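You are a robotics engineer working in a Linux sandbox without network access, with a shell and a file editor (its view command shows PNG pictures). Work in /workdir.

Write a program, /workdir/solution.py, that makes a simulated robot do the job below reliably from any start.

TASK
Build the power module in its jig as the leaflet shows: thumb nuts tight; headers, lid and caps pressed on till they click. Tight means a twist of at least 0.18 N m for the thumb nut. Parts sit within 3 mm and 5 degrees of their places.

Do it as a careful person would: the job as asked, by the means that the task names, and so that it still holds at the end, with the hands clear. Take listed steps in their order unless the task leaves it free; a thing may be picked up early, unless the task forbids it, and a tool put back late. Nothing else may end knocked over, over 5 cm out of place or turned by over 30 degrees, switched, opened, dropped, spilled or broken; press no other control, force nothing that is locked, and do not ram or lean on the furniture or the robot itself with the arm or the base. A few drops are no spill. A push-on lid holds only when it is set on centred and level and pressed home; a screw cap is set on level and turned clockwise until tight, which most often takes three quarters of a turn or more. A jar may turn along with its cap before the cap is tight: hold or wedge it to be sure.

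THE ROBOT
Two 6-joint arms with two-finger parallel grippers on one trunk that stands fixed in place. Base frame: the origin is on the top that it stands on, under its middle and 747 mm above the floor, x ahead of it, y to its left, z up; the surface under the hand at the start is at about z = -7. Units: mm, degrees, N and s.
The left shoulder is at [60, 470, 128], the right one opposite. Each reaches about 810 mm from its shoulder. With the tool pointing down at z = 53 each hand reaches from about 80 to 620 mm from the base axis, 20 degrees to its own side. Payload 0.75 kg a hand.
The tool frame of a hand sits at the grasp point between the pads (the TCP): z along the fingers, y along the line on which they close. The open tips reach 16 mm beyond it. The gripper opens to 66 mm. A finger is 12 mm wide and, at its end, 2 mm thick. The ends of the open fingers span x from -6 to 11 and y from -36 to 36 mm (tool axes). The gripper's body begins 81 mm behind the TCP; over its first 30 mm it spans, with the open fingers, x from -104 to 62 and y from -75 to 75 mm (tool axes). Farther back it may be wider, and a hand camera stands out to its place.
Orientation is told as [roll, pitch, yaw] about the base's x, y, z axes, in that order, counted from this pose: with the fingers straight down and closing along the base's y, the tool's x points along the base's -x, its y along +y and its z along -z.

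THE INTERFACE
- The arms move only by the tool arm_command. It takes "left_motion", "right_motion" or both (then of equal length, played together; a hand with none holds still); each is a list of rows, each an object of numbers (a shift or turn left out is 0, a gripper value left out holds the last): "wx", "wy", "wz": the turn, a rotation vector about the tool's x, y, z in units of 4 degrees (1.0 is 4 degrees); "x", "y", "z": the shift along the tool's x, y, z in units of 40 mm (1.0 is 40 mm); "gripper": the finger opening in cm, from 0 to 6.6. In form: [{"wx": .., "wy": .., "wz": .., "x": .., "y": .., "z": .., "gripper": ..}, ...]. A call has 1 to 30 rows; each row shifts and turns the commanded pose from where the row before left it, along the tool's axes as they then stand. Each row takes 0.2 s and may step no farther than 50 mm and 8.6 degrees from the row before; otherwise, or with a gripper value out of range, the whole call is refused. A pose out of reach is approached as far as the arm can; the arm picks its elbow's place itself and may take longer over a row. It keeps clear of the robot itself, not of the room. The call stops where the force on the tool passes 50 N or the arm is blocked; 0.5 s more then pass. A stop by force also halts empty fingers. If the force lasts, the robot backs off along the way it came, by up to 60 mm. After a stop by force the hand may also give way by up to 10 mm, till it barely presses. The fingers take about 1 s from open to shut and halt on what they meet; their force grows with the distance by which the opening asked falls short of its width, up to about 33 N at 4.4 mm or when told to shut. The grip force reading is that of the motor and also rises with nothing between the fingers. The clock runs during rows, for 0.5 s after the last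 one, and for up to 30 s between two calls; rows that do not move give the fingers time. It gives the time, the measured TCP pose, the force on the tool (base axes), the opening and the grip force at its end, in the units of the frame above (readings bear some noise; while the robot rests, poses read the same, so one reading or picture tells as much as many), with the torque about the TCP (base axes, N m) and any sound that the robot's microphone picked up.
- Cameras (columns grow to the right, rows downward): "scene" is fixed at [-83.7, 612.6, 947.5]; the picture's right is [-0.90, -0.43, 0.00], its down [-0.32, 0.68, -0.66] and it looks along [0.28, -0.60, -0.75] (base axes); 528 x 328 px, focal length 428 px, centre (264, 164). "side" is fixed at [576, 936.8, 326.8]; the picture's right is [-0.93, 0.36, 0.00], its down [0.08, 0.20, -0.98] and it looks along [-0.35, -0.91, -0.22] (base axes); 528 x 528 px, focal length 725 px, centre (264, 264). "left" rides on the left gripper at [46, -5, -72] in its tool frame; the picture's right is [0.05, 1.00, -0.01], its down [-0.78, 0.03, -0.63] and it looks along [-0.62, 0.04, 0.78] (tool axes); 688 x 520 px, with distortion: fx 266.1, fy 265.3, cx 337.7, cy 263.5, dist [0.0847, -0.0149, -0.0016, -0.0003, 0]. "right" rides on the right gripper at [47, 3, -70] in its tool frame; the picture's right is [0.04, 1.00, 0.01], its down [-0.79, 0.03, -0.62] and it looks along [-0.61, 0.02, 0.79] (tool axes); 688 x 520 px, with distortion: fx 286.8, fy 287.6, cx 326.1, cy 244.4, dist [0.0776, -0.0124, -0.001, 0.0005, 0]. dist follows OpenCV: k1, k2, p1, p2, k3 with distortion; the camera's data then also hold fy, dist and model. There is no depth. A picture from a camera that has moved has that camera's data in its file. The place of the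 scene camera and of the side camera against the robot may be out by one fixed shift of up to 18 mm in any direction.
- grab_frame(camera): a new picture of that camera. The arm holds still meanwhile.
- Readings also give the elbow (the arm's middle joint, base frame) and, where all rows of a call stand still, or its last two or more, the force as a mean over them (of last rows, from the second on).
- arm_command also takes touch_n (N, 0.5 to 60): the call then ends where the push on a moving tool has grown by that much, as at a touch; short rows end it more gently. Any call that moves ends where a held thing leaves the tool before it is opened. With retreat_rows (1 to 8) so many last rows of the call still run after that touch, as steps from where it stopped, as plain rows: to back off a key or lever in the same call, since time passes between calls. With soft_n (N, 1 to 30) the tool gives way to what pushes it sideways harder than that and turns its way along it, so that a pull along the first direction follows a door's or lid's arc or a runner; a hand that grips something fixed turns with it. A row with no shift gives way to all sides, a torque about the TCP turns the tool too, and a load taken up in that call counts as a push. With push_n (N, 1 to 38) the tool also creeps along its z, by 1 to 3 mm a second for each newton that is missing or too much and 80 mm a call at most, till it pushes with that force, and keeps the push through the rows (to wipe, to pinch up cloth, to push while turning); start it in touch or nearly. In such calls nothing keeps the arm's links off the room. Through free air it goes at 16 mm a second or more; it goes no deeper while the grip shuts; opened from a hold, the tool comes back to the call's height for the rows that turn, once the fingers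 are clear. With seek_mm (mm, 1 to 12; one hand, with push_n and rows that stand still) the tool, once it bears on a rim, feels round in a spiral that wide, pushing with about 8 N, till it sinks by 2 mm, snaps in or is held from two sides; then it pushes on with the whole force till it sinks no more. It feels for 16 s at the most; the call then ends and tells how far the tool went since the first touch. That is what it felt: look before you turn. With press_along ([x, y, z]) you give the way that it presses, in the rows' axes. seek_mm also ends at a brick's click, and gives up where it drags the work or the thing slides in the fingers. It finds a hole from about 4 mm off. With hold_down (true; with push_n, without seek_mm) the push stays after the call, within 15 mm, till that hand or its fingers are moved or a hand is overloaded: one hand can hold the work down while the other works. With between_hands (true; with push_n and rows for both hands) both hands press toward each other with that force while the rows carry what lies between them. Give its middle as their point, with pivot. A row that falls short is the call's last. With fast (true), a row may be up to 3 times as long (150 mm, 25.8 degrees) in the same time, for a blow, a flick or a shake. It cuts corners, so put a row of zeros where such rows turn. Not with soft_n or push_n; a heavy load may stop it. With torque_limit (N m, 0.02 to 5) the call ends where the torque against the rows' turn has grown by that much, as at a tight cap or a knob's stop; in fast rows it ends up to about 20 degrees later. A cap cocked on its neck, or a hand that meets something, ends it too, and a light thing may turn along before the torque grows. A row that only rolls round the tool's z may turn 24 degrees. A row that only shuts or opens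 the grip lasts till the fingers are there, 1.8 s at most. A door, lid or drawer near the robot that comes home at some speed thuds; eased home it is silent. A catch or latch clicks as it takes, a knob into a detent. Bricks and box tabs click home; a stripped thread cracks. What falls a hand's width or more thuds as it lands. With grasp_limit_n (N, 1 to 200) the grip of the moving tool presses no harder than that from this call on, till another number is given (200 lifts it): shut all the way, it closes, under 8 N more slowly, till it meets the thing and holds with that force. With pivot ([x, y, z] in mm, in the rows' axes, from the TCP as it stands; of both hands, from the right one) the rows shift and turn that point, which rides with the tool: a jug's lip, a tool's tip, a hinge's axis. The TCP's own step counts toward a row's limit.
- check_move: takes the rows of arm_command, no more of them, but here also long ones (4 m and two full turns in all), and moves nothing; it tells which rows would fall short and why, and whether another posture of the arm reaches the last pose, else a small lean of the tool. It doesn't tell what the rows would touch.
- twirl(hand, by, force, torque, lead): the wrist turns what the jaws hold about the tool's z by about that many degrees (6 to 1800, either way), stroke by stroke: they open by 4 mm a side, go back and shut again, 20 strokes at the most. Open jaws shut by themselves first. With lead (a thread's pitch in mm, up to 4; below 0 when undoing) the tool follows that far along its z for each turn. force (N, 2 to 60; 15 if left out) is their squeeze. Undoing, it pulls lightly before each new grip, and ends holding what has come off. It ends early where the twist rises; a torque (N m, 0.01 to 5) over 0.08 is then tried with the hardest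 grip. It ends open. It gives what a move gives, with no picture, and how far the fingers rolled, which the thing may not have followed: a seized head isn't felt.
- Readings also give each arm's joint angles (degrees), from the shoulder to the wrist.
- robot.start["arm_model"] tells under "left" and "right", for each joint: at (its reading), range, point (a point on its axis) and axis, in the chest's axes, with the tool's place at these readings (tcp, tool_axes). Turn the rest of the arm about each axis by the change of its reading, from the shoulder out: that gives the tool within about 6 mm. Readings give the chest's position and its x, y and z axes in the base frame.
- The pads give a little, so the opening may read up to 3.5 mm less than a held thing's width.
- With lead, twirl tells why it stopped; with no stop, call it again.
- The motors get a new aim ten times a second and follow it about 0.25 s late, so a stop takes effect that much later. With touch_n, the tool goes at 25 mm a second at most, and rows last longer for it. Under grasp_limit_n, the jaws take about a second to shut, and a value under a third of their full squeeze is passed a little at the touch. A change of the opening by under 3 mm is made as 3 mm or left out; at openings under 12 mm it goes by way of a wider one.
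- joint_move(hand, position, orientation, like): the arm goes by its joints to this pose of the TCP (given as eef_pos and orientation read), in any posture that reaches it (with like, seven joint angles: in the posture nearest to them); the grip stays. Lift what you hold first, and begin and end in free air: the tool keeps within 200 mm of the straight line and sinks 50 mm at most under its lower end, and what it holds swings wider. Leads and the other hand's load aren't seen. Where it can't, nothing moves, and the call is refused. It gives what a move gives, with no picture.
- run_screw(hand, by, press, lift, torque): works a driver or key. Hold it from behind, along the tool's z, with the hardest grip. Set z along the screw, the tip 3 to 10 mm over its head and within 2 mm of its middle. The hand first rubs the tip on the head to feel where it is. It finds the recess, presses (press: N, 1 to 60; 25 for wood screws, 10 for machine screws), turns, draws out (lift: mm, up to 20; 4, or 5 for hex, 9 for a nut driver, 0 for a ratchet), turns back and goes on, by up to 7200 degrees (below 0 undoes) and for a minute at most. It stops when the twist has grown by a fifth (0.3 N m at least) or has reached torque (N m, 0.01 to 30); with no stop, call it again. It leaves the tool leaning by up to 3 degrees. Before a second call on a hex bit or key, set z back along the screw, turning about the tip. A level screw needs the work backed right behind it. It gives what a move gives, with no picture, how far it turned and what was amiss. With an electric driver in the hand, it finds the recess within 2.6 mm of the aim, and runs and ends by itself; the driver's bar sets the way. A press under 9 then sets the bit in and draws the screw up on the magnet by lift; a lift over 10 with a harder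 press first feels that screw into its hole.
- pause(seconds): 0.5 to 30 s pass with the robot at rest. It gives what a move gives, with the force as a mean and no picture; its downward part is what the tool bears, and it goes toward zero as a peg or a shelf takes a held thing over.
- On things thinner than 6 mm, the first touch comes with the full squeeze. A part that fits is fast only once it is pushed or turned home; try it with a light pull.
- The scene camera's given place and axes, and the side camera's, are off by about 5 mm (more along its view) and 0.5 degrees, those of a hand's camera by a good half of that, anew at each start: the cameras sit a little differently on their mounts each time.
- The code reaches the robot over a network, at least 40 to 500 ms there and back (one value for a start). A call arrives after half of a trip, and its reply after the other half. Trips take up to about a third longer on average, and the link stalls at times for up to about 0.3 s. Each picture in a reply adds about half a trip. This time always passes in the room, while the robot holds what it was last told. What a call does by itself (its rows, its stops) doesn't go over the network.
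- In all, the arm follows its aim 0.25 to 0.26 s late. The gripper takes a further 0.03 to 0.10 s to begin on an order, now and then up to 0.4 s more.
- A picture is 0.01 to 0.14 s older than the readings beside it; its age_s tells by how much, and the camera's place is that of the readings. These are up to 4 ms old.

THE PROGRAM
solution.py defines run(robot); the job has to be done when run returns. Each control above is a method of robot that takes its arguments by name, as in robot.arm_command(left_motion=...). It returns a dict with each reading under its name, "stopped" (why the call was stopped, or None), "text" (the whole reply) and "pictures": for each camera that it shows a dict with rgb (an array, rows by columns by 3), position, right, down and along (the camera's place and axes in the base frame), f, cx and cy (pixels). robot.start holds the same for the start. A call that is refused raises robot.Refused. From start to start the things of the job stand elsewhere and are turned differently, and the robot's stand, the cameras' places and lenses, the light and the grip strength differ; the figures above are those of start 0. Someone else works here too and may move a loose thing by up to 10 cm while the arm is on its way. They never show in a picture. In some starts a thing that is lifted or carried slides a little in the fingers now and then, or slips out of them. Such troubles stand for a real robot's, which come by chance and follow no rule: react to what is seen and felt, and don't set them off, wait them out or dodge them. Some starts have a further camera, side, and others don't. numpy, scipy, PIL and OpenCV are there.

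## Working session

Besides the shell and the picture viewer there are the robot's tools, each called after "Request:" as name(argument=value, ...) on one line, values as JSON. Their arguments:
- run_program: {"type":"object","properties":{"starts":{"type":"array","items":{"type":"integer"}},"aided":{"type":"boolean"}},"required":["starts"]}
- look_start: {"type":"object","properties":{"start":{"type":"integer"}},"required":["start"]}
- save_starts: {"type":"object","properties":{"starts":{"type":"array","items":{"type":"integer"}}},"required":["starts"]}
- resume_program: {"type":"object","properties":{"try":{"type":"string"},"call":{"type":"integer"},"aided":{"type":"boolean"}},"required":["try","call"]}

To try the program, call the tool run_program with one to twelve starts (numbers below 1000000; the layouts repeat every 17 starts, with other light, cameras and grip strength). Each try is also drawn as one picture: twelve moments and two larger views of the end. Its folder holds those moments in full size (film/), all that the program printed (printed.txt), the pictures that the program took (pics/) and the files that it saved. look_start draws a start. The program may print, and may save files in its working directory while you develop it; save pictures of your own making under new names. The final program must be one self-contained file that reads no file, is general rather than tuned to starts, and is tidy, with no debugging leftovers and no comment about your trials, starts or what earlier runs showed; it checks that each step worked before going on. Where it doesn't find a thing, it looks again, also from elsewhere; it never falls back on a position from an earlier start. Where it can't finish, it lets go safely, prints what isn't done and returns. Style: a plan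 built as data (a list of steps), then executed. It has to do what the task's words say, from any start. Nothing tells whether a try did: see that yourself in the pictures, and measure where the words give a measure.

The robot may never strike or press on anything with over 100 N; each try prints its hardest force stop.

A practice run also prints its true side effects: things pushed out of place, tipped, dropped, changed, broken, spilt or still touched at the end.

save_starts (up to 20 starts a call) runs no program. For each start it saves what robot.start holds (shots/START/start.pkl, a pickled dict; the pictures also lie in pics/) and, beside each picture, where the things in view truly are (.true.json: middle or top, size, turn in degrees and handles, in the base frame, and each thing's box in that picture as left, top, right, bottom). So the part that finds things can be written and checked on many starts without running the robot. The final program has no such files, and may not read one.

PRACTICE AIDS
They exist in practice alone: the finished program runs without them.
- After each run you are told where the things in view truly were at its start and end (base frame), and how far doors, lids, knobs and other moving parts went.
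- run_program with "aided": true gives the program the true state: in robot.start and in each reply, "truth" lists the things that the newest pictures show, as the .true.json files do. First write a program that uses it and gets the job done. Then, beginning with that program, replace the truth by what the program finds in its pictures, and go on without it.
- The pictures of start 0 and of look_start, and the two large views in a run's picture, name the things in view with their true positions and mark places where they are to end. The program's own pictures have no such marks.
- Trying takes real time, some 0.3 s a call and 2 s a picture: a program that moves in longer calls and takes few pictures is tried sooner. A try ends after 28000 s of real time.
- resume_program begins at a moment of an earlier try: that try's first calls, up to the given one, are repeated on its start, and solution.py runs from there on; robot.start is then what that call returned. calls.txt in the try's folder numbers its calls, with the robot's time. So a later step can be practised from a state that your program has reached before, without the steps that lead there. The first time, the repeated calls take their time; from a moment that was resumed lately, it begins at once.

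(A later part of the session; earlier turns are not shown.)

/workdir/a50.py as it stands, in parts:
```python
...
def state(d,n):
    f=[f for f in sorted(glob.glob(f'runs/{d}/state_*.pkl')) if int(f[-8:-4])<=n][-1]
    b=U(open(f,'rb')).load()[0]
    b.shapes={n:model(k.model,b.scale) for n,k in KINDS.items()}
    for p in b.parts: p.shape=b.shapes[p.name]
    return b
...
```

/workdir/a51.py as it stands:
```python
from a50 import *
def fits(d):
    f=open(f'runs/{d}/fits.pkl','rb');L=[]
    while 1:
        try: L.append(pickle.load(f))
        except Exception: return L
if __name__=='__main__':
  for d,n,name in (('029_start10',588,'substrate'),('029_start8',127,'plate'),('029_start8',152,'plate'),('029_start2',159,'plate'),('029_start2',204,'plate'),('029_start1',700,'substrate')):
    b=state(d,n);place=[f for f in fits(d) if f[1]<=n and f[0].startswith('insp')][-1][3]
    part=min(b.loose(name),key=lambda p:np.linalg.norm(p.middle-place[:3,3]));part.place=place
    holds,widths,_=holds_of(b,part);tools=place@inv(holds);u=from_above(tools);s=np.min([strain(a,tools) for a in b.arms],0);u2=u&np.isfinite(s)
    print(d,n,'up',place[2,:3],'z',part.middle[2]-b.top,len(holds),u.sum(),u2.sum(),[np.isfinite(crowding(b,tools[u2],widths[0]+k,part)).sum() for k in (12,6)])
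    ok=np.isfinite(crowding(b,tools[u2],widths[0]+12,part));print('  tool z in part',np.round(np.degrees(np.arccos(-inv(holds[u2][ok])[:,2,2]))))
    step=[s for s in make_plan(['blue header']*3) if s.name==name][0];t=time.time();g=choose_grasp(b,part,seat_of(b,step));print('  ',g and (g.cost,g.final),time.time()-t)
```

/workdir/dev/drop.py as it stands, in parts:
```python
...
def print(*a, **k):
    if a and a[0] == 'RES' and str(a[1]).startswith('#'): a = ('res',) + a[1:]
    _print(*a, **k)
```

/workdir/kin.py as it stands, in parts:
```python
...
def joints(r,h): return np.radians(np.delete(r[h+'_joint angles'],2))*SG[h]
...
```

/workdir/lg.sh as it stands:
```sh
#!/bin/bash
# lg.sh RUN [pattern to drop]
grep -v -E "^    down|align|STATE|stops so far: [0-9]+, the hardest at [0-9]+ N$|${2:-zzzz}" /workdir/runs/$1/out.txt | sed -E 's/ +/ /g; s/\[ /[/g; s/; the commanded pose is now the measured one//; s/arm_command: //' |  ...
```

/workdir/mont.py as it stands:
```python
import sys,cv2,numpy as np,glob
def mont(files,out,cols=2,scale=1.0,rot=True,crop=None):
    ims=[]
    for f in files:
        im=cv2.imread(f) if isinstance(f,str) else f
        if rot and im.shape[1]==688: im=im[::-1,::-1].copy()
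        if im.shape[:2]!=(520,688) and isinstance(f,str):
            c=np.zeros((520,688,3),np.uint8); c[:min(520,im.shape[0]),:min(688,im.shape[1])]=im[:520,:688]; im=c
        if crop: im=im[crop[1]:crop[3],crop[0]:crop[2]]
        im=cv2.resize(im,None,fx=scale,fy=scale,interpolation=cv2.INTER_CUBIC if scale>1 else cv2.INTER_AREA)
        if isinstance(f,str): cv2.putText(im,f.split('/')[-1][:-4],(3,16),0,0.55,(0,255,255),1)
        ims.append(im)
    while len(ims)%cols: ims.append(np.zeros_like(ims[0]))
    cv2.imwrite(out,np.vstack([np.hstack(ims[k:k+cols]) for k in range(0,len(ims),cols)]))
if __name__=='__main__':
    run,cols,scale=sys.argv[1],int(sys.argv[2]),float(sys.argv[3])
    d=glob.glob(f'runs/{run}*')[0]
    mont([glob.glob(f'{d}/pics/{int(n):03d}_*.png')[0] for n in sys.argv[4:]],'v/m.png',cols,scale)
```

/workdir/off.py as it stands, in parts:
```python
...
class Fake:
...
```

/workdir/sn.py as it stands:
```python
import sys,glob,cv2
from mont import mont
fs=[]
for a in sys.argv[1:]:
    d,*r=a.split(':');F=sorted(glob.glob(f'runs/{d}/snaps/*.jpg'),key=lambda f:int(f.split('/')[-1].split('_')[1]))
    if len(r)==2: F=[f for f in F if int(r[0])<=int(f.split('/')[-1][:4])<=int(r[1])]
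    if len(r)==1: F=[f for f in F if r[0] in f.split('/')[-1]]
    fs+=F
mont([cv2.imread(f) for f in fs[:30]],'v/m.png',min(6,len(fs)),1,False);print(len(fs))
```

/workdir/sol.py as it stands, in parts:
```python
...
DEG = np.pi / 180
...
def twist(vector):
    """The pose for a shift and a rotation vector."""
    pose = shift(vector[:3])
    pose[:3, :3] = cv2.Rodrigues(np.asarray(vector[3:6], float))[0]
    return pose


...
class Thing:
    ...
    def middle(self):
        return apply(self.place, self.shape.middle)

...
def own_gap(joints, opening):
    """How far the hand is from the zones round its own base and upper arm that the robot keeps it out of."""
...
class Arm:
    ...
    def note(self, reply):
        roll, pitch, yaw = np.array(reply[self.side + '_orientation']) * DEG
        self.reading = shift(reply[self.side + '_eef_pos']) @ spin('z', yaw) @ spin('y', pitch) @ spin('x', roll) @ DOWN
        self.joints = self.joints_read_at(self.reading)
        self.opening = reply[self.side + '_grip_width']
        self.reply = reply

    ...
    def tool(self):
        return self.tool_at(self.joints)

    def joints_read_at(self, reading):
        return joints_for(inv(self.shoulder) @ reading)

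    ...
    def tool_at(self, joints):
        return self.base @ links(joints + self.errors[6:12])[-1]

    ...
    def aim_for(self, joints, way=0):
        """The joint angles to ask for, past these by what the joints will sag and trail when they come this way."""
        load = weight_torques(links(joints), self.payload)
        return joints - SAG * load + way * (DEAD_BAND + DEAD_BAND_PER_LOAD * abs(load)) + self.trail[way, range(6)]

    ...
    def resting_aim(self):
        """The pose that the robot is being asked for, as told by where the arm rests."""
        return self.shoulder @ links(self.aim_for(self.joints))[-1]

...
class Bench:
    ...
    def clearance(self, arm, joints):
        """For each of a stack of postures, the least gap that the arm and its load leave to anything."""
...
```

View /workdir/v/m.png

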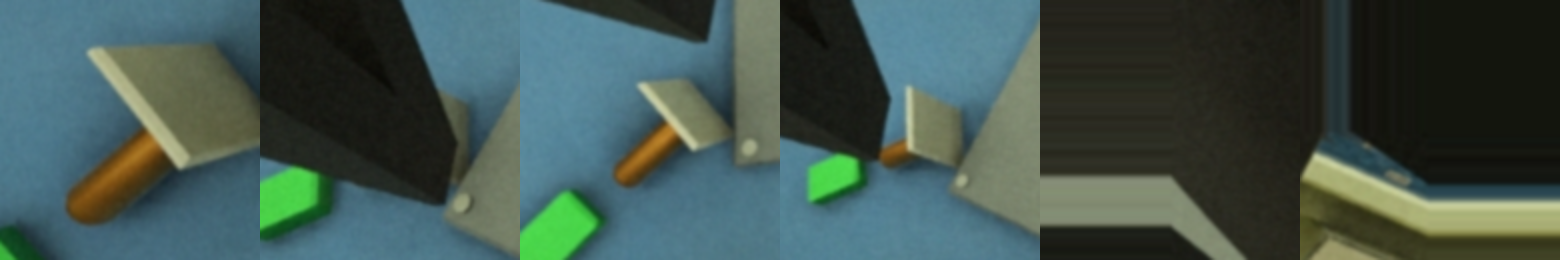

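Request:
run_program(starts=[56,57,61,62,63,64,65,67,68,69,70,71])

```text
start 56: the program ran to its end; ended at 1382 s after 973 calls; force stops 0; side effects: none; picture: runs/031_start56/film.png
truly, at the start (base frame, mm): copper base plate middle [153.0, 259.0, 14.0], turned -79.0 degrees; module housing middle [266.0, 357.0, 12.0], turned 10.0 degrees; chip substrate middle [446.0, -242.0, 22.0], turned -97.0 degrees; chip substrate middle [213.0, -151.0, 16.0], turned -168.0 degrees; chip substrate middle [456.0, -385.0, 16.0], turned 132.0 degrees; thumb nut middle [311.0, -292.0, 17.0], turned 18.0 degrees; thumb nut middle [357.0, -449.0, 11.0], turned 97.0 degrees; blue signal header middle [182.0, -405.0, 2.0], turned 121.0 degrees; yellow signal header middle [500.0, -218.0, 7.0], turned 67.0 degrees; green signal header middle [221.0, -90.0, 2.0], turned 21.0 degrees; module lid middle [269.0, 125.0, 5.0], turned -165.0 degrees; terminal cap middle [365.0, -8.0, 5.0], turned 79.0 degrees; terminal cap middle [433.0, 38.0, 5.0], turned 34.0 degrees; terminal cap middle [426.0, -11.0, 5.0], turned 50.0 degrees; leaflet middle [588.0, 68.0, 131.0], turned -79.0 degrees
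truly, at the end (base frame, mm): copper base plate middle [269.0, -13.0, 25.0], turned -75.0 degrees; module housing middle [269.0, -14.0, 34.0], turned -75.0 degrees; chip substrate middle [275.0, -13.0, 45.0], turned -75.0 degrees; chip substrate middle [267.0, 20.0, 45.0], turned -75.0 degrees; chip substrate middle [283.0, -46.0, 45.0], turned -75.0 degrees; thumb nut middle [251.0, 55.0, 50.0], turned -50.0 degrees; thumb nut middle [287.0, -82.0, 50.0], turned -50.0 degrees; blue signal header middle [241.0, 14.0, 47.0], turned 103.0 degrees; yellow signal header middle [249.0, -19.0, 47.0], turned -75.0 degrees; green signal header middle [258.0, -52.0, 47.0], turned 105.0 degrees; module lid middle [275.0, -13.0, 43.0], turned -75.0 degrees; terminal cap middle [275.0, 22.0, 59.0], turned 74.0 degrees; terminal cap middle [291.0, -44.0, 59.0], turned -23.0 degrees; terminal cap middle [283.0, -11.0, 59.0], turned 90.0 degrees
RES byg missing [] scale 0.986
RES #463 set in the substrate the substrate is not where it was
RES done #973 1382.0 cpu 96

start 57: the program ran to its end; ended at 1438 s after 997 calls; force stops 0; side effects: none; picture: runs/031_start57/film.png
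truly, at the start (base frame, mm): copper base plate middle [235.0, 263.0, 9.0], turned -84.0 degrees; module housing middle [398.0, 97.0, 0.0], turned -133.0 degrees; chip substrate middle [273.0, -333.0, 16.0], turned 147.0 degrees; chip substrate middle [142.0, -331.0, 10.0], turned 158.0 degrees; chip substrate middle [561.0, -256.0, 10.0], turned -43.0 degrees; thumb nut middle [505.0, -250.0, 5.0], turned 12.0 degrees; thumb nut middle [373.0, -148.0, 11.0], turned 105.0 degrees; blue signal header middle [422.0, -432.0, -3.0], turned -96.0 degrees; green signal header middle [431.0, -389.0, -3.0], turned -18.0 degrees; yellow signal header middle [138.0, -150.0, -3.0], turned -61.0 degrees; module lid middle [316.0, 267.0, 7.0], turned 110.0 degrees; terminal cap middle [148.0, -45.0, 0.0], turned -67.0 degrees; terminal cap middle [394.0, -73.0, 0.0], turned -25.0 degrees; terminal cap middle [392.0, -255.0, 5.0], turned 12.0 degrees; leaflet middle [598.0, 23.0, 126.0], turned -84.0 degrees
truly, at the end (base frame, mm): copper base plate middle [277.0, 16.0, 18.0], turned -86.0 degrees; module housing middle [277.0, 16.0, 27.0], turned -86.0 degrees; chip substrate middle [281.0, 48.0, 37.0], turned -86.0 degrees; chip substrate middle [284.0, 16.0, 37.0], turned -86.0 degrees; chip substrate middle [286.0, -16.0, 37.0], turned -86.0 degrees; thumb nut middle [282.0, -51.0, 42.0], turned 137.0 degrees; thumb nut middle [272.0, 83.0, 42.0], turned 163.0 degrees; blue signal header middle [256.0, 46.0, 40.0], turned -85.0 degrees; green signal header middle [258.0, 14.0, 40.0], turned -86.0 degrees; yellow signal header middle [261.0, -18.0, 40.0], turned 95.0 degrees; module lid middle [283.0, 16.0, 35.0], turned -86.0 degrees; terminal cap middle [291.0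, 17.0, 51.0], turned 5.0 degrees; terminal cap middle [289.0, 49.0, 51.0], turned 25.0 degrees; terminal cap middle [293.0, -16.0, 51.0], turned 91.0 degrees
RES bgy missing [] scale 0.932
RES done #997 1438.0 cpu 70

start 61: the program ran to its end; ended at 1506 s after 981 calls; force stops 0; side effects: none; picture: runs/031_start61/film.png
truly, at the start (base frame, mm): copper base plate middle [321.0, 318.0, 13.0], turned -96.0 degrees; module housing middle [233.0, 278.0, 9.0], turned -99.0 degrees; chip substrate middle [391.0, -228.0, 19.0], turned -50.0 degrees; chip substrate middle [122.0, -13.0, 14.0], turned 34.0 degrees; chip substrate middle [228.0, -373.0, 14.0], turned 26.0 degrees; thumb nut middle [230.0, -200.0, 15.0], turned -86.0 degrees; thumb nut middle [531.0, -304.0, 9.0], turned 150.0 degrees; blue signal header middle [473.0, -76.0, 0.0], turned -118.0 degrees; green signal header middle [358.0, -372.0, 0.0], turned -105.0 degrees; yellow signal header middle [231.0, -142.0, 6.0], turned 25.0 degrees; module lid middle [415.0, 58.0, 4.0], turned 61.0 degrees; terminal cap middle [153.0, -117.0, 3.0], turned 177.0 degrees; terminal cap middle [414.0, -63.0, 3.0], turned 132.0 degrees; terminal cap middle [525.0, -255.0, 3.0], turned -15.0 degrees; leaflet middle [623.0, 15.0, 129.0], turned -100.0 degrees
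truly, at the end (base frame, mm): copper base plate middle [286.0, 53.0, 22.0], turned -99.0 degrees; module housing middle [286.0, 53.0, 31.0], turned -99.0 degrees; chip substrate middle [292.0, 52.0, 41.0], turned -99.0 degrees; chip substrate middle [297.0, 84.0, 41.0], turned -99.0 degrees; chip substrate middle [287.0, 21.0, 41.0], turned -99.0 degrees; thumb nut middle [296.0, 120.0, 45.0], turned -87.0 degrees; thumb nut middle [276.0, -12.0, 45.0], turned -94.0 degrees; blue signal header middle [272.0, 88.0, 43.0], turned 81.0 degrees; green signal header middle [267.0, 56.0, 43.0], turned 81.0 degrees; yellow signal header middle [262.0, 25.0, 43.0], turned 81.0 degrees; module lid middle [292.0, 53.0, 39.0], turned -98.0 degrees; terminal cap middle [299.0, 51.0, 54.0], turned -168.0 degrees; terminal cap middle [304.0, 83.0, 54.0], turned 125.0 degrees; terminal cap middle [294.0, 20.0, 54.0], turned -20.0 degrees
RES bgy missing [] scale 0.927
RES done #981 1506.1 cpu 63

start 62: the program ran to its end; ended at 1451 s after 1042 calls; force stops 0; side effects: none; picture: runs/031_start62/film.png
truly, at the start (base frame, mm): copper base plate middle [84.0, 260.0, 10.0], turned -68.0 degrees; module housing middle [20.0, 187.0, 5.0], turned 127.0 degrees; chip substrate middle [328.0, -45.0, 12.0], turned 4.0 degrees; chip substrate middle [141.0, -131.0, 12.0], turned -119.0 degrees; chip substrate middle [389.0, -210.0, 18.0], turned -76.0 degrees; thumb nut middle [69.0, -183.0, 7.0], turned 17.0 degrees; thumb nut middle [308.0, 131.0, 7.0], turned 29.0 degrees; blue signal header middle [141.0, -262.0, -2.0], turned 44.0 degrees; yellow signal header middle [330.0, -343.0, 3.0], turned -133.0 degrees; green signal header middle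 [100.0, -268.0, -2.0], turned -5.0 degrees; module lid middle [324.0, 22.0, 2.0], turned 18.0 degrees; terminal cap middle [354.0, -94.0, 1.0], turned 21.0 degrees; terminal cap middle [311.0, -124.0, 1.0], turned 46.0 degrees; terminal cap middle [387.0, -49.0, 1.0], turned 13.0 degrees; leaflet middle [500.0, 50.0, 127.0], turned -79.0 degrees
truly, at the end (base frame, mm): copper base plate middle [183.0, 6.0, 20.0], turned -77.0 degrees; module housing middle [183.0, 6.0, 29.0], turned -77.0 degrees; chip substrate middle [182.0, 39.0, 39.0], turned -77.0 degrees; chip substrate middle [189.0, 8.0, 39.0], turned -77.0 degrees; chip substrate middle [196.0, -24.0, 39.0], turned -77.0 degrees; thumb nut middle [198.0, -61.0, 44.0], turned -172.0 degrees; thumb nut middle [168.0, 72.0, 44.0], turned -89.0 degrees; blue signal header middle [157.0, 34.0, 42.0], turned -77.0 degrees; yellow signal header middle [164.0, 2.0, 42.0], turned -76.0 degrees; green signal header middle [171.0, -30.0, 42.0], turned 103.0 degrees; module lid middle [189.0, 7.0, 38.0], turned -77.0 degrees; terminal cap middle [197.0, 10.0, 54.0], turned -174.0 degrees; terminal cap middle [190.0, 41.0, 54.0], turned 7.0 degrees; terminal cap middle [203.0, -22.0, 54.0], turned -128.0 degrees
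RES byg missing [] scale 0.950
RES done #1042 1450.9 cpu 74

start 63: the program ran to its end; ended at 1342 s after 964 calls; force stops 0; side effects: none; picture: runs/031_start63/film.png
truly, at the start (base frame, mm): copper base plate middle [220.0, 260.0, 9.0], turned -75.0 degrees; module housing middle [280.0, 130.0, 5.0], turned -174.0 degrees; chip substrate middle [233.0, -414.0, 12.0], turned -22.0 degrees; chip substrate middle [413.0, -5.0, 12.0], turned -39.0 degrees; chip substrate middle [389.0, -290.0, 17.0], turned 21.0 degrees; thumb nut middle [523.0, -412.0, 6.0], turned 114.0 degrees; thumb nut middle [297.0, -406.0, 6.0], turned 64.0 degrees; blue signal header middle [208.0, -55.0, -3.0], turned -61.0 degrees; green signal header middle [282.0, -317.0, 3.0], turned -138.0 degrees; yellow signal header middle [482.0, -18.0, -3.0], turned -174.0 degrees; module lid middle [449.0, 340.0, 4.0], turned -40.0 degrees; terminal cap middle [476.0, 39.0, 0.0], turned 23.0 degrees; terminal cap middle [213.0, -1.0, 0.0], turned -13.0 degrees; terminal cap middle [379.0, -240.0, 6.0], turned 22.0 degrees; leaflet middle [611.0, 1.0, 126.0], turned -81.0 degrees
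truly, at the end (base frame, mm): copper base plate middle [306.0, -16.0, 20.0], turned -80.0 degrees; module housing middle [305.0, -16.0, 30.0], turned -80.0 degrees; chip substrate middle [318.0, -49.0, 40.0], turned -80.0 degrees; chip substrate middle [306.0, 19.0, 40.0], turned -80.0 degrees; chip substrate middle [312.0, -15.0, 40.0], turned -80.0 degrees; thumb nut middle [318.0, -86.0, 45.0], turned 36.0 degrees; thumb nut middle [294.0, 54.0, 45.0], turned 70.0 degrees; blue signal header middle [280.0, 14.0, 43.0], turned -80.0 degrees; green signal header middle [286.0, -20.0, 43.0], turned 101.0 degrees; yellow signal header middle [292.0, -53.0, 43.0], turned 100.0 degrees; module lid middle [312.0, -15.0, 38.0], turned -80.0 degrees; terminal cap middle [320.0, -14.0, 55.0], turned -53.0 degrees; terminal cap middle [313.0, 20.0, 55.0], turned 123.0 degrees; terminal cap middle [325.0, -48.0, 55.0], turned 103.0 degrees
RES bgy missing [] scale 0.989
RES done #964 1342.4 cpu 64

start 64: the program ran to its end; ended at 1812 s after 1121 calls; force stops 2, the hardest at 60 N; side effects: none; picture: runs/031_start64/film.png
truly, at the start (base frame, mm): copper base plate middle [247.0, 354.0, 11.0], turned -101.0 degrees; module housing middle [332.0, 163.0, 6.0], turned -101.0 degrees; chip substrate middle [198.0, -124.0, 19.0], turned -35.0 degrees; chip substrate middle [271.0, -313.0, 17.0], turned -70.0 degrees; chip substrate middle [54.0, -162.0, 13.0], turned 85.0 degrees; thumb nut middle [404.0, 19.0, 8.0], turned -108.0 degrees; thumb nut middle [217.0, -213.0, 14.0], turned -57.0 degrees; blue signal header middle [370.0, -287.0, 5.0], turned -47.0 degrees; green signal header middle [340.0, -166.0, 5.0], turned 73.0 degrees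; yellow signal header middle [347.0, -92.0, 5.0], turned 152.0 degrees; module lid middle [402.0, 420.0, 7.0], turned 71.0 degrees; terminal cap middle [162.0, -159.0, 8.0], turned 176.0 degrees; terminal cap middle [440.0, -181.0, 2.0], turned -119.0 degrees; terminal cap middle [106.0, -110.0, 2.0], turned 5.0 degrees; leaflet middle [572.0, 56.0, 128.0], turned -90.0 degrees
truly, at the end (base frame, mm): copper base plate middle [241.0, 80.0, 22.0], turned -93.0 degrees; module housing middle [241.0, 80.0, 32.0], turned -93.0 degrees; chip substrate middle [249.0, 114.0, 42.0], turned -93.0 degrees; chip substrate middle [246.0, 45.0, 42.0], turned -93.0 degrees; chip substrate middle [248.0, 79.0, 42.0], turned -93.0 degrees; thumb nut middle [245.0, 152.0, 47.0], turned 87.0 degrees; thumb nut middle [237.0, 9.0, 47.0], turned -5.0 degrees; blue signal header middle [223.0, 115.0, 45.0], turned 87.0 degrees; green signal header middle [221.0, 81.0, 45.0], turned -93.0 degrees; yellow signal header middle [219.0, 46.0, 45.0], turned -93.0 degrees; module lid middle [247.0, 79.0, 40.0], turned -93.0 degrees; terminal cap middle [256.0, 78.0, 57.0], turned 1.0 degrees; terminal cap middle [254.0, 45.0, 57.0], turned -114.0 degrees; terminal cap middle [257.0, 113.0, 57.0], turned 65.0 degrees
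RES bgy missing [] scale 0.998
RES #544 set in the substrate the substrate is not where it was
RES #591 set in the substrate the right arm stopped: stopped in row 17 (right hand): the force on the tool passed its li
RES #621 set in the substrate the right arm stopped: stopped in row 23 (right hand): the force on the tool passed its li
RES #1061 set in the cap the cap is not where it was
RES done #1121 1812.0 cpu 104

start 65: the program ran to its end; ended at 1501 s after 981 calls; force stops 0; side effects: none; picture: runs/031_start65/film.png
truly, at the start (base frame, mm): copper base plate middle [308.0, 360.0, 15.0], turned -98.0 degrees; module housing middle [448.0, 369.0, 21.0], turned 151.0 degrees; chip substrate middle [225.0, 93.0, 17.0], turned -23.0 degrees; chip substrate middle [242.0, -73.0, 23.0], turned 103.0 degrees; chip substrate middle [530.0, -246.0, 17.0], turned -60.0 degrees; thumb nut middle [335.0, -153.0, 18.0], turned 105.0 degrees; thumb nut middle [118.0, -125.0, 12.0], turned -66.0 degrees; blue signal header middle [351.0, -104.0, 9.0], turned -125.0 degrees; green signal header middle [490.0, 83.0, 3.0], turned 33.0 degrees; yellow signal header middle [228.0, -365.0, 3.0], turned 92.0 degrees; module lid middle [408.0, 155.0, 8.0], turned -56.0 degrees; terminal cap middle [331.0, -276.0, 12.0], turned 99.0 degrees; terminal cap middle [200.0, -96.0, 12.0], turned -95.0 degrees; terminal cap middle [196.0, -143.0, 12.0], turned 149.0 degrees; leaflet middle [633.0, 103.0, 132.0], turned -95.0 degrees
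truly, at the end (base frame, mm): copper base plate middle [297.0, 89.0, 26.0], turned -98.0 degrees; module housing middle [297.0, 88.0, 36.0], turned -98.0 degrees; chip substrate middle [308.0, 121.0, 46.0], turned -98.0 degrees; chip substrate middle [304.0, 88.0, 46.0], turned -98.0 degrees; chip substrate middle [299.0, 54.0, 46.0], turned -98.0 degrees; thumb nut middle [307.0, 159.0, 51.0], turned 60.0 degrees; thumb nut middle [287.0, 18.0, 51.0], turned 46.0 degrees; blue signal header middle [282.0, 125.0, 49.0], turned 82.0 degrees; green signal header middle [277.0, 91.0, 49.0], turned 82.0 degrees; yellow signal header middle [272.0, 57.0, 49.0], turned -98.0 degrees; module lid middle [303.0, 87.0, 44.0], turned -98.0 degrees; terminal cap middle [307.0, 53.0, 61.0], turned 44.0 degrees; terminal cap middle [316.0, 120.0, 61.0], turned -9.0 degrees; terminal cap middle [311.0, 87.0, 61.0], turned -75.0 degrees
RES bgy missing [] scale 0.993
RES done #981 1500.5 cpu 74

start 67: the program ran to its end; ended at 1463 s after 1030 calls; force stops 0; side effects: none; picture: runs/031_start67/film.png
truly, at the start (base frame, mm): copper base plate middle [211.0, 394.0, 7.0], turned -74.0 degrees; module housing middle [468.0, 452.0, 2.0], turned 66.0 degrees; chip substrate middle [403.0, 71.0, 8.0], turned -45.0 degrees; chip substrate middle [550.0, -283.0, 8.0], turned -173.0 degrees; chip substrate middle [119.0, -129.0, 8.0], turned 173.0 degrees; thumb nut middle [322.0, -183.0, 9.0], turned -166.0 degrees; thumb nut middle [205.0, -304.0, 3.0], turned -79.0 degrees; blue signal header middle [372.0, -62.0, 0.0], turned 179.0 degrees; green signal header middle [539.0, -116.0, -5.0], turned 79.0 degrees; yellow signal header middle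 [364.0, 130.0, -5.0], turned 20.0 degrees; module lid middle [56.0, 153.0, -2.0], turned 69.0 degrees; terminal cap middle [165.0, 23.0, -2.0], turned 90.0 degrees; terminal cap middle [352.0, -122.0, 3.0], turned 135.0 degrees; terminal cap middle [285.0, -27.0, -2.0], turned 99.0 degrees; leaflet middle [599.0, 138.0, 124.0], turned -83.0 degrees
truly, at the end (base frame, mm): copper base plate middle [283.0, 107.0, 16.0], turned -84.0 degrees; module housing middle [283.0, 107.0, 25.0], turned -84.0 degrees; chip substrate middle [286.0, 139.0, 35.0], turned -84.0 degrees; chip substrate middle [293.0, 76.0, 35.0], turned -84.0 degrees; chip substrate middle [290.0, 108.0, 35.0], turned -84.0 degrees; thumb nut middle [276.0, 174.0, 40.0], turned 12.0 degrees; thumb nut middle [291.0, 41.0, 40.0], turned 40.0 degrees; blue signal header middle [261.0, 137.0, 37.0], turned 97.0 degrees; green signal header middle [265.0, 105.0, 37.0], turned 96.0 degrees; yellow signal header middle [268.0, 73.0, 37.0], turned -84.0 degrees; module lid middle [289.0, 108.0, 33.0], turned -84.0 degrees; terminal cap middle [297.0, 109.0, 49.0], turned -33.0 degrees; terminal cap middle [301.0, 76.0, 49.0], turned 155.0 degrees; terminal cap middle [293.0, 140.0, 49.0], turned 39.0 degrees; leaflet middle [599.0, 138.0, 124.0], turned -83.0 degrees
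RES bgy missing [] scale 0.930
RES done #1030 1462.8 cpu 67

start 68: the program ran to its end; ended at 1525 s after 1074 calls; force stops 0; side effects: none; picture: runs/031_start68/film.png
truly, at the start (base frame, mm): copper base plate middle [313.0, 196.0, 8.0], turned -92.0 degrees; module housing middle [198.0, 227.0, 7.0], turned 133.0 degrees; chip substrate middle [437.0, -349.0, 10.0], turned 180.0 degrees; chip substrate middle [300.0, -266.0, 16.0], turned -151.0 degrees; chip substrate middle [195.0, -453.0, 13.0], turned -127.0 degrees; thumb nut middle [427.0, -470.0, 5.0], turned -18.0 degrees; thumb nut middle [386.0, -217.0, 5.0], turned -141.0 degrees; blue signal header middle [40.0, -145.0, -4.0], turned 38.0 degrees; green signal header middle [306.0, -328.0, 2.0], turned 152.0 degrees; yellow signal header middle [0.0, -193.0, -4.0], turned 30.0 degrees; module lid middle [448.0, 82.0, 4.0], turned -96.0 degrees; terminal cap middle [59.0, -305.0, -1.0], turned -160.0 degrees; terminal cap middle [163.0, -97.0, -1.0], turned -75.0 degrees; terminal cap middle [75.0, -53.0, -1.0], turned -23.0 degrees; leaflet middle [573.0, -106.0, 125.0], turned -102.0 degrees
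truly, at the end (base frame, mm): copper base plate middle [254.0, -71.0, 18.0], turned 75.0 degrees; module housing middle [254.0, -71.0, 28.0], turned -104.0 degrees; chip substrate middle [260.0, -73.0, 38.0], turned -104.0 degrees; chip substrate middle [268.0, -41.0, 38.0], turned -104.0 degrees; chip substrate middle [252.0, -105.0, 38.0], turned -104.0 degrees; thumb nut middle [237.0, -137.0, 42.0], turned -116.0 degrees; thumb nut middle [271.0, -5.0, 42.0], turned -92.0 degrees; blue signal header middle [243.0, -35.0, 40.0], turned -105.0 degrees; green signal header middle [235.0, -67.0, 40.0], turned -105.0 degrees; yellow signal header middle [227.0, -98.0, 40.0], turned -105.0 degrees; module lid middle [260.0, -73.0, 36.0], turned -104.0 degrees; terminal cap middle [259.0, -107.0, 52.0], turned -68.0 degrees; terminal cap middle [276.0, -43.0, 52.0], turned -32.0 degrees; terminal cap middle [268.0, -74.0, 52.0], turned -80.0 degrees
RES bgy missing [] scale 0.951
RES #176 set in the housing the housing is not where it was
RES done #1074 1525.1 cpu 76

start 69: the program ran to its end; ended at 1563 s after 995 calls; force stops 0; side effects: none; picture: runs/031_start69/film.png
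truly, at the start (base frame, mm): copper base plate middle [166.0, 255.0, 8.0], turned -83.0 degrees; module housing middle [293.0, 347.0, 8.0], turned -144.0 degrees; chip substrate middle [377.0, -435.0, 11.0], turned -149.0 degrees; chip substrate middle [202.0, -155.0, 11.0], turned 18.0 degrees; chip substrate middle [546.0, -315.0, 11.0], turned -78.0 degrees; thumb nut middle [339.0, -60.0, 6.0], turned 117.0 degrees; thumb nut middle [68.0, -174.0, 6.0], turned 81.0 degrees; blue signal header middle [427.0, -44.0, -4.0], turned 68.0 degrees; green signal header middle [430.0, -440.0, -4.0], turned 52.0 degrees; yellow signal header middle [220.0, -257.0, 2.0], turned -107.0 degrees; module lid middle [391.0, 71.0, 0.0], turned -174.0 degrees; terminal cap middle [465.0, -309.0, 0.0], turned 158.0 degrees; terminal cap middle [354.0, -251.0, 6.0], turned -26.0 degrees; terminal cap middle [31.0, -296.0, 0.0], turned 52.0 degrees; leaflet middle [567.0, 5.0, 125.0], turned -88.0 degrees
truly, at the end (base frame, mm): copper base plate middle [229.0, -15.0, 19.0], turned -87.0 degrees; module housing middle [229.0, -16.0, 29.0], turned -87.0 degrees; chip substrate middle [238.0, -49.0, 40.0], turned -87.0 degrees; chip substrate middle [234.0, 19.0, 40.0], turned -87.0 degrees; chip substrate middle [236.0, -15.0, 40.0], turned -87.0 degrees; thumb nut middle [226.0, 56.0, 45.0], turned -130.0 degrees; thumb nut middle [232.0, -87.0, 45.0], turned 7.0 degrees; blue signal header middle [207.0, 17.0, 42.0], turned 93.0 degrees; green signal header middle [209.0, -17.0, 42.0], turned -88.0 degrees; yellow signal header middle [210.0, -51.0, 42.0], turned -88.0 degrees; module lid middle [235.0, -16.0, 38.0], turned -87.0 degrees; terminal cap middle [245.0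, -49.0, 55.0], turned -54.0 degrees; terminal cap middle [242.0, 20.0, 55.0], turned 137.0 degrees; terminal cap middle [244.0, -15.0, 55.0], turned 170.0 degrees
RES bgy missing [] scale 0.998
RES #311 set in the nut the nut is not where it was
RES done #995 1562.7 cpu 104

start 70: the program ran to its end; ended at 1857 s after 985 calls; force stops 0; side effects: none; picture: runs/031_start70/film.png
truly, at the start (base frame, mm): copper base plate middle [204.0, 302.0, 13.0], turned -59.0 degrees; module housing middle [325.0, 399.0, 16.0], turned 126.0 degrees; chip substrate middle [414.0, -22.0, 16.0], turned -87.0 degrees; chip substrate middle [547.0, -179.0, 16.0], turned 105.0 degrees; chip substrate middle [465.0, -180.0, 22.0], turned -23.0 degrees; thumb nut middle [326.0, -198.0, 17.0], turned -81.0 degrees; thumb nut middle [169.0, -34.0, 11.0], turned -98.0 degrees; blue signal header middle [444.0, -84.0, 6.0], turned 31.0 degrees; green signal header middle [170.0, 42.0, 1.0], turned 96.0 degrees; yellow signal header middle [557.0, -254.0, 1.0], turned 0.0 degrees; module lid middle [367.0, 114.0, 5.0], turned 57.0 degrees; terminal cap middle [358.0, 24.0, 5.0], turned -130.0 degrees; terminal cap middle [149.0, -230.0, 5.0], turned 113.0 degrees; terminal cap middle [475.0, -330.0, 5.0], turned 106.0 degrees; leaflet middle [551.0, 116.0, 130.0], turned -78.0 degrees
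truly, at the end (base frame, mm): copper base plate middle [248.0, 38.0, 24.0], turned -77.0 degrees; module housing middle [248.0, 37.0, 34.0], turned -77.0 degrees; chip substrate middle [246.0, 72.0, 45.0], turned -77.0 degrees; chip substrate middle [262.0, 5.0, 45.0], turned -77.0 degrees; chip substrate middle [254.0, 38.0, 45.0], turned -77.0 degrees; thumb nut middle [264.0, -33.0, 50.0], turned -7.0 degrees; thumb nut middle [232.0, 107.0, 50.0], turned 112.0 degrees; blue signal header middle [220.0, 66.0, 47.0], turned -76.0 degrees; green signal header middle [228.0, 32.0, 47.0], turned -77.0 degrees; yellow signal header middle [236.0, -1.0, 47.0], turned -76.0 degrees; module lid middle [254.0, 38.0, 43.0], turned -77.0 degrees; terminal cap middle [254.0, 73.0, 59.0], turned -95.0 degrees; terminal cap middle [262.0, 40.0, 59.0], turned 17.0 degrees; terminal cap middle [270.0, 7.0, 59.0], turned -96.0 degrees; leaflet middle [551.0, 116.0, 130.0], turned -78.0 degrees
RES bgy missing [] scale 0.998
RES done #985 1856.4 cpu 76

start 71: the program ran to its end; ended at 1468 s after 989 calls; force stops 0; side effects: none; picture: runs/031_start71/film.png
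truly, at the start (base frame, mm): copper base plate middle [196.0, 255.0, 11.0], turned -101.0 degrees; module housing middle [318.0, -9.0, 10.0], turned -77.0 degrees; chip substrate middle [254.0, -418.0, 13.0], turned -142.0 degrees; chip substrate middle [437.0, -268.0, 18.0], turned -34.0 degrees; chip substrate middle [217.0, -249.0, 19.0], turned 105.0 degrees; thumb nut middle [409.0, -53.0, 8.0], turned 37.0 degrees; thumb nut middle [325.0, -360.0, 14.0], turned 2.0 degrees; blue signal header middle [137.0, -251.0, -1.0], turned 52.0 degrees; green signal header middle [389.0, -445.0, -1.0], turned -108.0 degrees; yellow signal header middle [292.0, -177.0, 4.0], turned 22.0 degrees; module lid middle [341.0, 230.0, 10.0], turned -129.0 degrees; terminal cap middle [417.0, -354.0, 8.0], turned 72.0 degrees; terminal cap middle [28.0, -281.0, 2.0], turned -152.0 degrees; terminal cap middle [58.0, -89.0, 2.0], turned 160.0 degrees
truly, at the end (base frame, mm): copper base plate middle [256.0, -12.0, 21.0], turned 91.0 degrees; module housing middle [256.0, -13.0, 31.0], turned -88.0 degrees; chip substrate middle [262.0, -12.0, 41.0], turned -88.0 degrees; chip substrate middle [263.0, -46.0, 41.0], turned -88.0 degrees; chip substrate middle [262.0, 21.0, 41.0], turned -88.0 degrees; thumb nut middle [254.0, 57.0, 46.0], turned 158.0 degrees; thumb nut middle [257.0, -83.0, 46.0], turned 165.0 degrees; blue signal header middle [235.0, 20.0, 44.0], turned 91.0 degrees; green signal header middle [236.0, -13.0, 44.0], turned -88.0 degrees; yellow signal header middle [237.0, -47.0, 44.0], turned 93.0 degrees; module lid middle [262.0, -13.0, 40.0], turned -89.0 degrees; terminal cap middle [271.0, -46.0, 56.0], turned 109.0 degrees; terminal cap middle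 [270.0, -12.0, 56.0], turned -78.0 degrees; terminal cap middle [269.0, 21.0, 56.0], turned 56.0 degrees
RES bgy missing ['substrate'] scale 0.975
RES done #989 1467.9 cpu 79
```

```bash
cd /workdir && ./lg.sh 031_start64 '^    at|press' | awk '/#544/{f=1} f' | head -32; cat > a57.py <<'E'
from a51 import *
d='031_start64';rb=Fake('runs/'+d);b=state(d,560);arm=b.arms[1]
for n in (589,590,591,592,619,620,621,622):
    name,kw,r=rb.L[n]
    if 'right_eef_pos' in r:
        arm.note(r);print(n,name,len(kw.get('right_motion',[])),arm.tool[:3,3],'z',arm.tool[:3,2],'J',arm.joints/DEG,'F',r['right_wrist_force'],r['right_moment'],'clear',b.clearance(arm,arm.joints[None]),'own',own_gap(arm.joints[None],66))
E
python3 a57.py; grep -h "force on the tool" runs/030_start13/out.txt runs/030_start12/out.txt | cut -c1-200
```

```text
 inspect substrate #544 0.48 2 [-0.18 -0.13 2.75 -0.65 1.79 0.69]
 spot warm [274.31 -308.13 3.71] substrate 0.45
set in the substrate: the substrate is not where it was
RES #544 set in the substrate the substrate is not where it was
 spot warm [272.49 -306.84 3.71] substrate 0.6
 spot warm [273.65 -307.23 3.71] substrate 0.39
 inspect substrate #579 0.54 2 [0.44 0.75 0.76 1.9 4.24 -1.57]
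 grasp right 4.4 True leans [10, 8] [271.37 -309.61 16.33] [247.65 46.75 22.17]
 last look #582 0.5 [-0.66 -1.39 -3.01 -0.22 -0.02 1.39]
 gripped #589 11.4 of 11.8 32.8 [-0.62 1.45 0.98 -0.21 -0.28 0.05]
 #591 stops so far: 1, the hardest at 60 N | stopped in row 17 (right hand): the force on the tool passed its limit at 60 N (the readings are from after the stop)
set in the substrate: the right arm stopped: stopped in row 17 (right hand): the force on the tool passed its limit at 60 N (the readings are from after the stop)
RES #591 set in the substrate the right arm stopped: stopped in row 17 (right hand): the force on the tool passed its li
 doubt in hand 0.54 (np.float64(8.154154799640589), np.float64(16.06934773977033))
 in hand #595 0.69 168 [3.1 -1.79 7.27] [-1.49 1.98 14.87]
 set down #603 [-0.25 -0.11 -1.42 -0.05 -0.22 -0.16]
 inspect substrate #611 0.86 2 [2.68 5.05 3.05 0.06 0.45 1.01]
 grasp right 5.2 True leans [15, 15] [249.7 -169.47 19.07] [247.65 46.75 22.17]
 last look #614 0.89 [-0.03 0.3 -0.39 0.1 -0.16 -0. ]
 gripped #619 10.7 of 11.8 33.0 [0.9 -0.45 0.76 -0.04 -0.38 -0.18]
 #621 stops so far: 2, the hardest at 60 N | stopped in row 23 (right hand): the force on the tool passed its limit at 60 N (the readings are from after the stop)
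set in the substrate: the right arm stopped: stopped in row 23 (right hand): the force on the tool passed its limit at 60 N (the readings are from after the stop)
RES #621 set in the substrate the right arm stopped: stopped in row 23 (right hand): the force on the tool passed its li
 in hand #625 0.86 98 [0.28 0.1 0.18] [0.47 -0.22 0.12]
 set down #628 [1.73 0.35 -0.17 0.43 -0.18 0.2 ]
 inspect substrate #636 0.86 2 [0.15 0.35 0.06 -0.51 -0.16 0.27]
 grasp right 6.2 True leans [15, 15] [250.85 -167.95 17.61] [247.65 46.75 22.17]
 last look #638 0.81 [-0.73 -0.27 0.46 -0.04 0.73 0.81]
 gripped #643 10.7 of 11.8 32.2 [-0.43 0.3 1.14 -0.02 -0.39 0. ]
 in hand #646 0.7 108 [-0.94 0.11 -0.62] [-0.1 -0.32 -0.07]
 seat substrate #662 0.74 68 [-0.39 0.84 0.6 0.54 0.06 0.11]
== 9 set in the blue header (-34.5, -20.4, 12.4)
589 arm_command 1 [ 276.26 -312.     34.46] z [-0.11  0.2  -0.97] J [  26.78   -2.67  134.96   15.67   50.91 -156.11] F [-2.7, -1.8, 6.9] [-0.11, -0.07, -0.05] clear [-3.43] own [64.68]
590 arm_command 5 [ 278.28 -311.05   77.56] z [-0.11  0.2  -0.97] J [  26.72   -8.25  130.86   13.76   59.93 -153.13] F [-0.2, 0.4, -6.1] [0.08, -0.08, 0.07] clear [24.04] own [89.95]
591 arm_command 18 [229.12  -3.94  78.94] z [-0.18 -0.12 -0.98] J [ 67.75  38.98  60.51   5.11  91.79 -81.85] F [4.3, 9.9, 2.9] [-0.17, 0.0, -0.01] clear [0.29] own [238.56]
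592 joint_move 0 [229.13  -3.84  79.76] z [-0.19 -0.11 -0.98] J [ 67.73  38.87  60.53   5.19  91.76 -81.88] F [-3.0, -7.1, -4.2] [0.11, -0.01, -0.02] clear [0.62] own [238.63]
619 arm_command 1 [ 245.73 -162.31   38.45] z [-0.08  0.25 -0.97] J [ 52.66   6.68 122.04  15.93  44.98 -67.92] F [-0.5, -0.4, 4.1] [-0.06, -0.03, -0.08] clear [21.73] own [163.1]
620 arm_command 6 [ 248.   -159.36   80.72] z [-0.07  0.25 -0.97] J [ 52.69   2.36 118.    13.69  52.68 -64.61] F [1.2, 0.5, -6.6] [0.1, -0.04, 0.04] clear [38.] own [166.42]
621 arm_command 24 [240.28  -7.62  81.22] z [ 0.19 -0.27 -0.95] J [ 75.12  40.17  59.11 -16.72  93.88  90.88] F [1.9, 10.8, 5.5] [-0.15, 0.04, -0.1] clear [0.66] own [234.89]
622 joint_move 0 [239.99  -7.82  82.11] z [ 0.19 -0.27 -0.94] J [ 75.14  40.15  58.98 -16.72  94.12  90.86] F [-2.6, -7.4, -3.0] [0.08, -0.12, -0.01] clear [1.54] own [234.54]
   #655 arm_command: stops so far: 1, the hardest at 60 N | stopped in row 17 (right hand): the force on the tool passed its limit at 60 N (the readings are from after the stop); the commanded pose is
set in the substrate: the right arm stopped: stopped in row 17 (right hand): the force on the tool passed its limit at 60 N (the readings are from after the stop); the commanded pose is now the measur
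res #655 set in the substrate the right arm stopped: stopped in row 17 (right hand): the force on the tool passed its li
   #156 joint_move: stops so far: 1, the hardest at 50 N | stopped (left hand): the force on the tool passed its limit at 50 N (the readings are from after the stop); the commanded pose is now the mea
set in the plate: the left arm stopped: stopped (left hand): the force on the tool passed its limit at 50 N (the readings are from after the stop); the commanded pose is now the measured one
res #156 set in the plate the left arm stopped: stopped (left hand): the force on the tool passed its limit at 50 N 
```

```bash
cd /workdir && cat > a58.py <<'E'
from a51 import *
d='031_start64';rb=Fake('runs/'+d);b=state(d,560);arm=b.arms[1]
print([(p.name,p.seated,p.middle.round()) for p in b.parts if p.name in('nut','substrate','housing')])
for n in (591,621):
    arm.note(rb.L[n-1][2]);T=arm.resting_aim.copy();print(n,rb.L[n][2]['clock']-rb.L[n-1][2]['clock'])
    for k,r in enumerate(rb.L[n][1]['right_motion']):
        T=T@twist(np.array([r.get(c,0) for c in('x','y','z','wx','wy','wz')])*np.repeat([40,4*DEG],3))
        J=arm.joints_read_at(T);J=2*J-arm.aim_for(J)
        if k%2==0 or k>11: print('  ',k+1,arm.tool_at(J)[:3,3].round(),b.clearance(arm,J[None]).round())
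E
python3 a58.py
```

```text
[('substrate', False, array([ 271., -309.,   17.])), ('nut', True, array([247., 154.,  46.])), ('substrate', True, array([250.,  82.,  41.])), ('substrate', True, array([251., 115.,  41.])), ('nut', True, array([239.,  10.,  46.])), ('housing', True, array([243.,  81.,  30.]))]
591 4.2000000000000455
   1 [ 285. -299.   79.] [25.]
   3 [ 297. -257.   68.] [36.]
   5 [ 313. -201.   76.] [38.]
   7 [ 317. -142.   80.] [38.]
   9 [308. -83.  79.] [38.]
   11 [268. -84.  86.] [38.]
   13 [237. -38.  71.] [18.]
   14 [221. -15.  67.] [11.]
   15 [232.  12.  75.] [-6.]
   16 [243.  38.  83.] [5.]
   17 [247.  49.  87.] [16.]
   18 [247.  49.  87.] [16.]
621 5.300000000000068
   1 [ 250. -150.   77.] [38.]
   3 [ 258. -120.   81.] [38.]
   5 [ 256. -108.   59.] [38.]
   7 [261. -81.  60.] [38.]
   9 [263. -56.  61.] [33.]
   11 [242. -85.  70.] [38.]
   13 [244. -61.  65.] [31.]
   14 [232. -83.  73.] [38.]
   15 [ 220. -112.   75.] [38.]
   16 [ 221. -101.   71.] [38.]
   17 [220. -96.  71.] [38.]
   18 [223. -79.  71.] [38.]
   19 [229. -49.  68.] [23.]
   20 [235. -21.  65.] [5.]
   21 [243.  10.  72.] [-5.]
   22 [250.  38.  80.] [8.]
   23 [253.  48.  83.] [19.]
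   24 [253.  48.  83.] [19.]
```

```bash
cd /workdir && python3 sn.py 031_start64:540:648
```

```text
16
```

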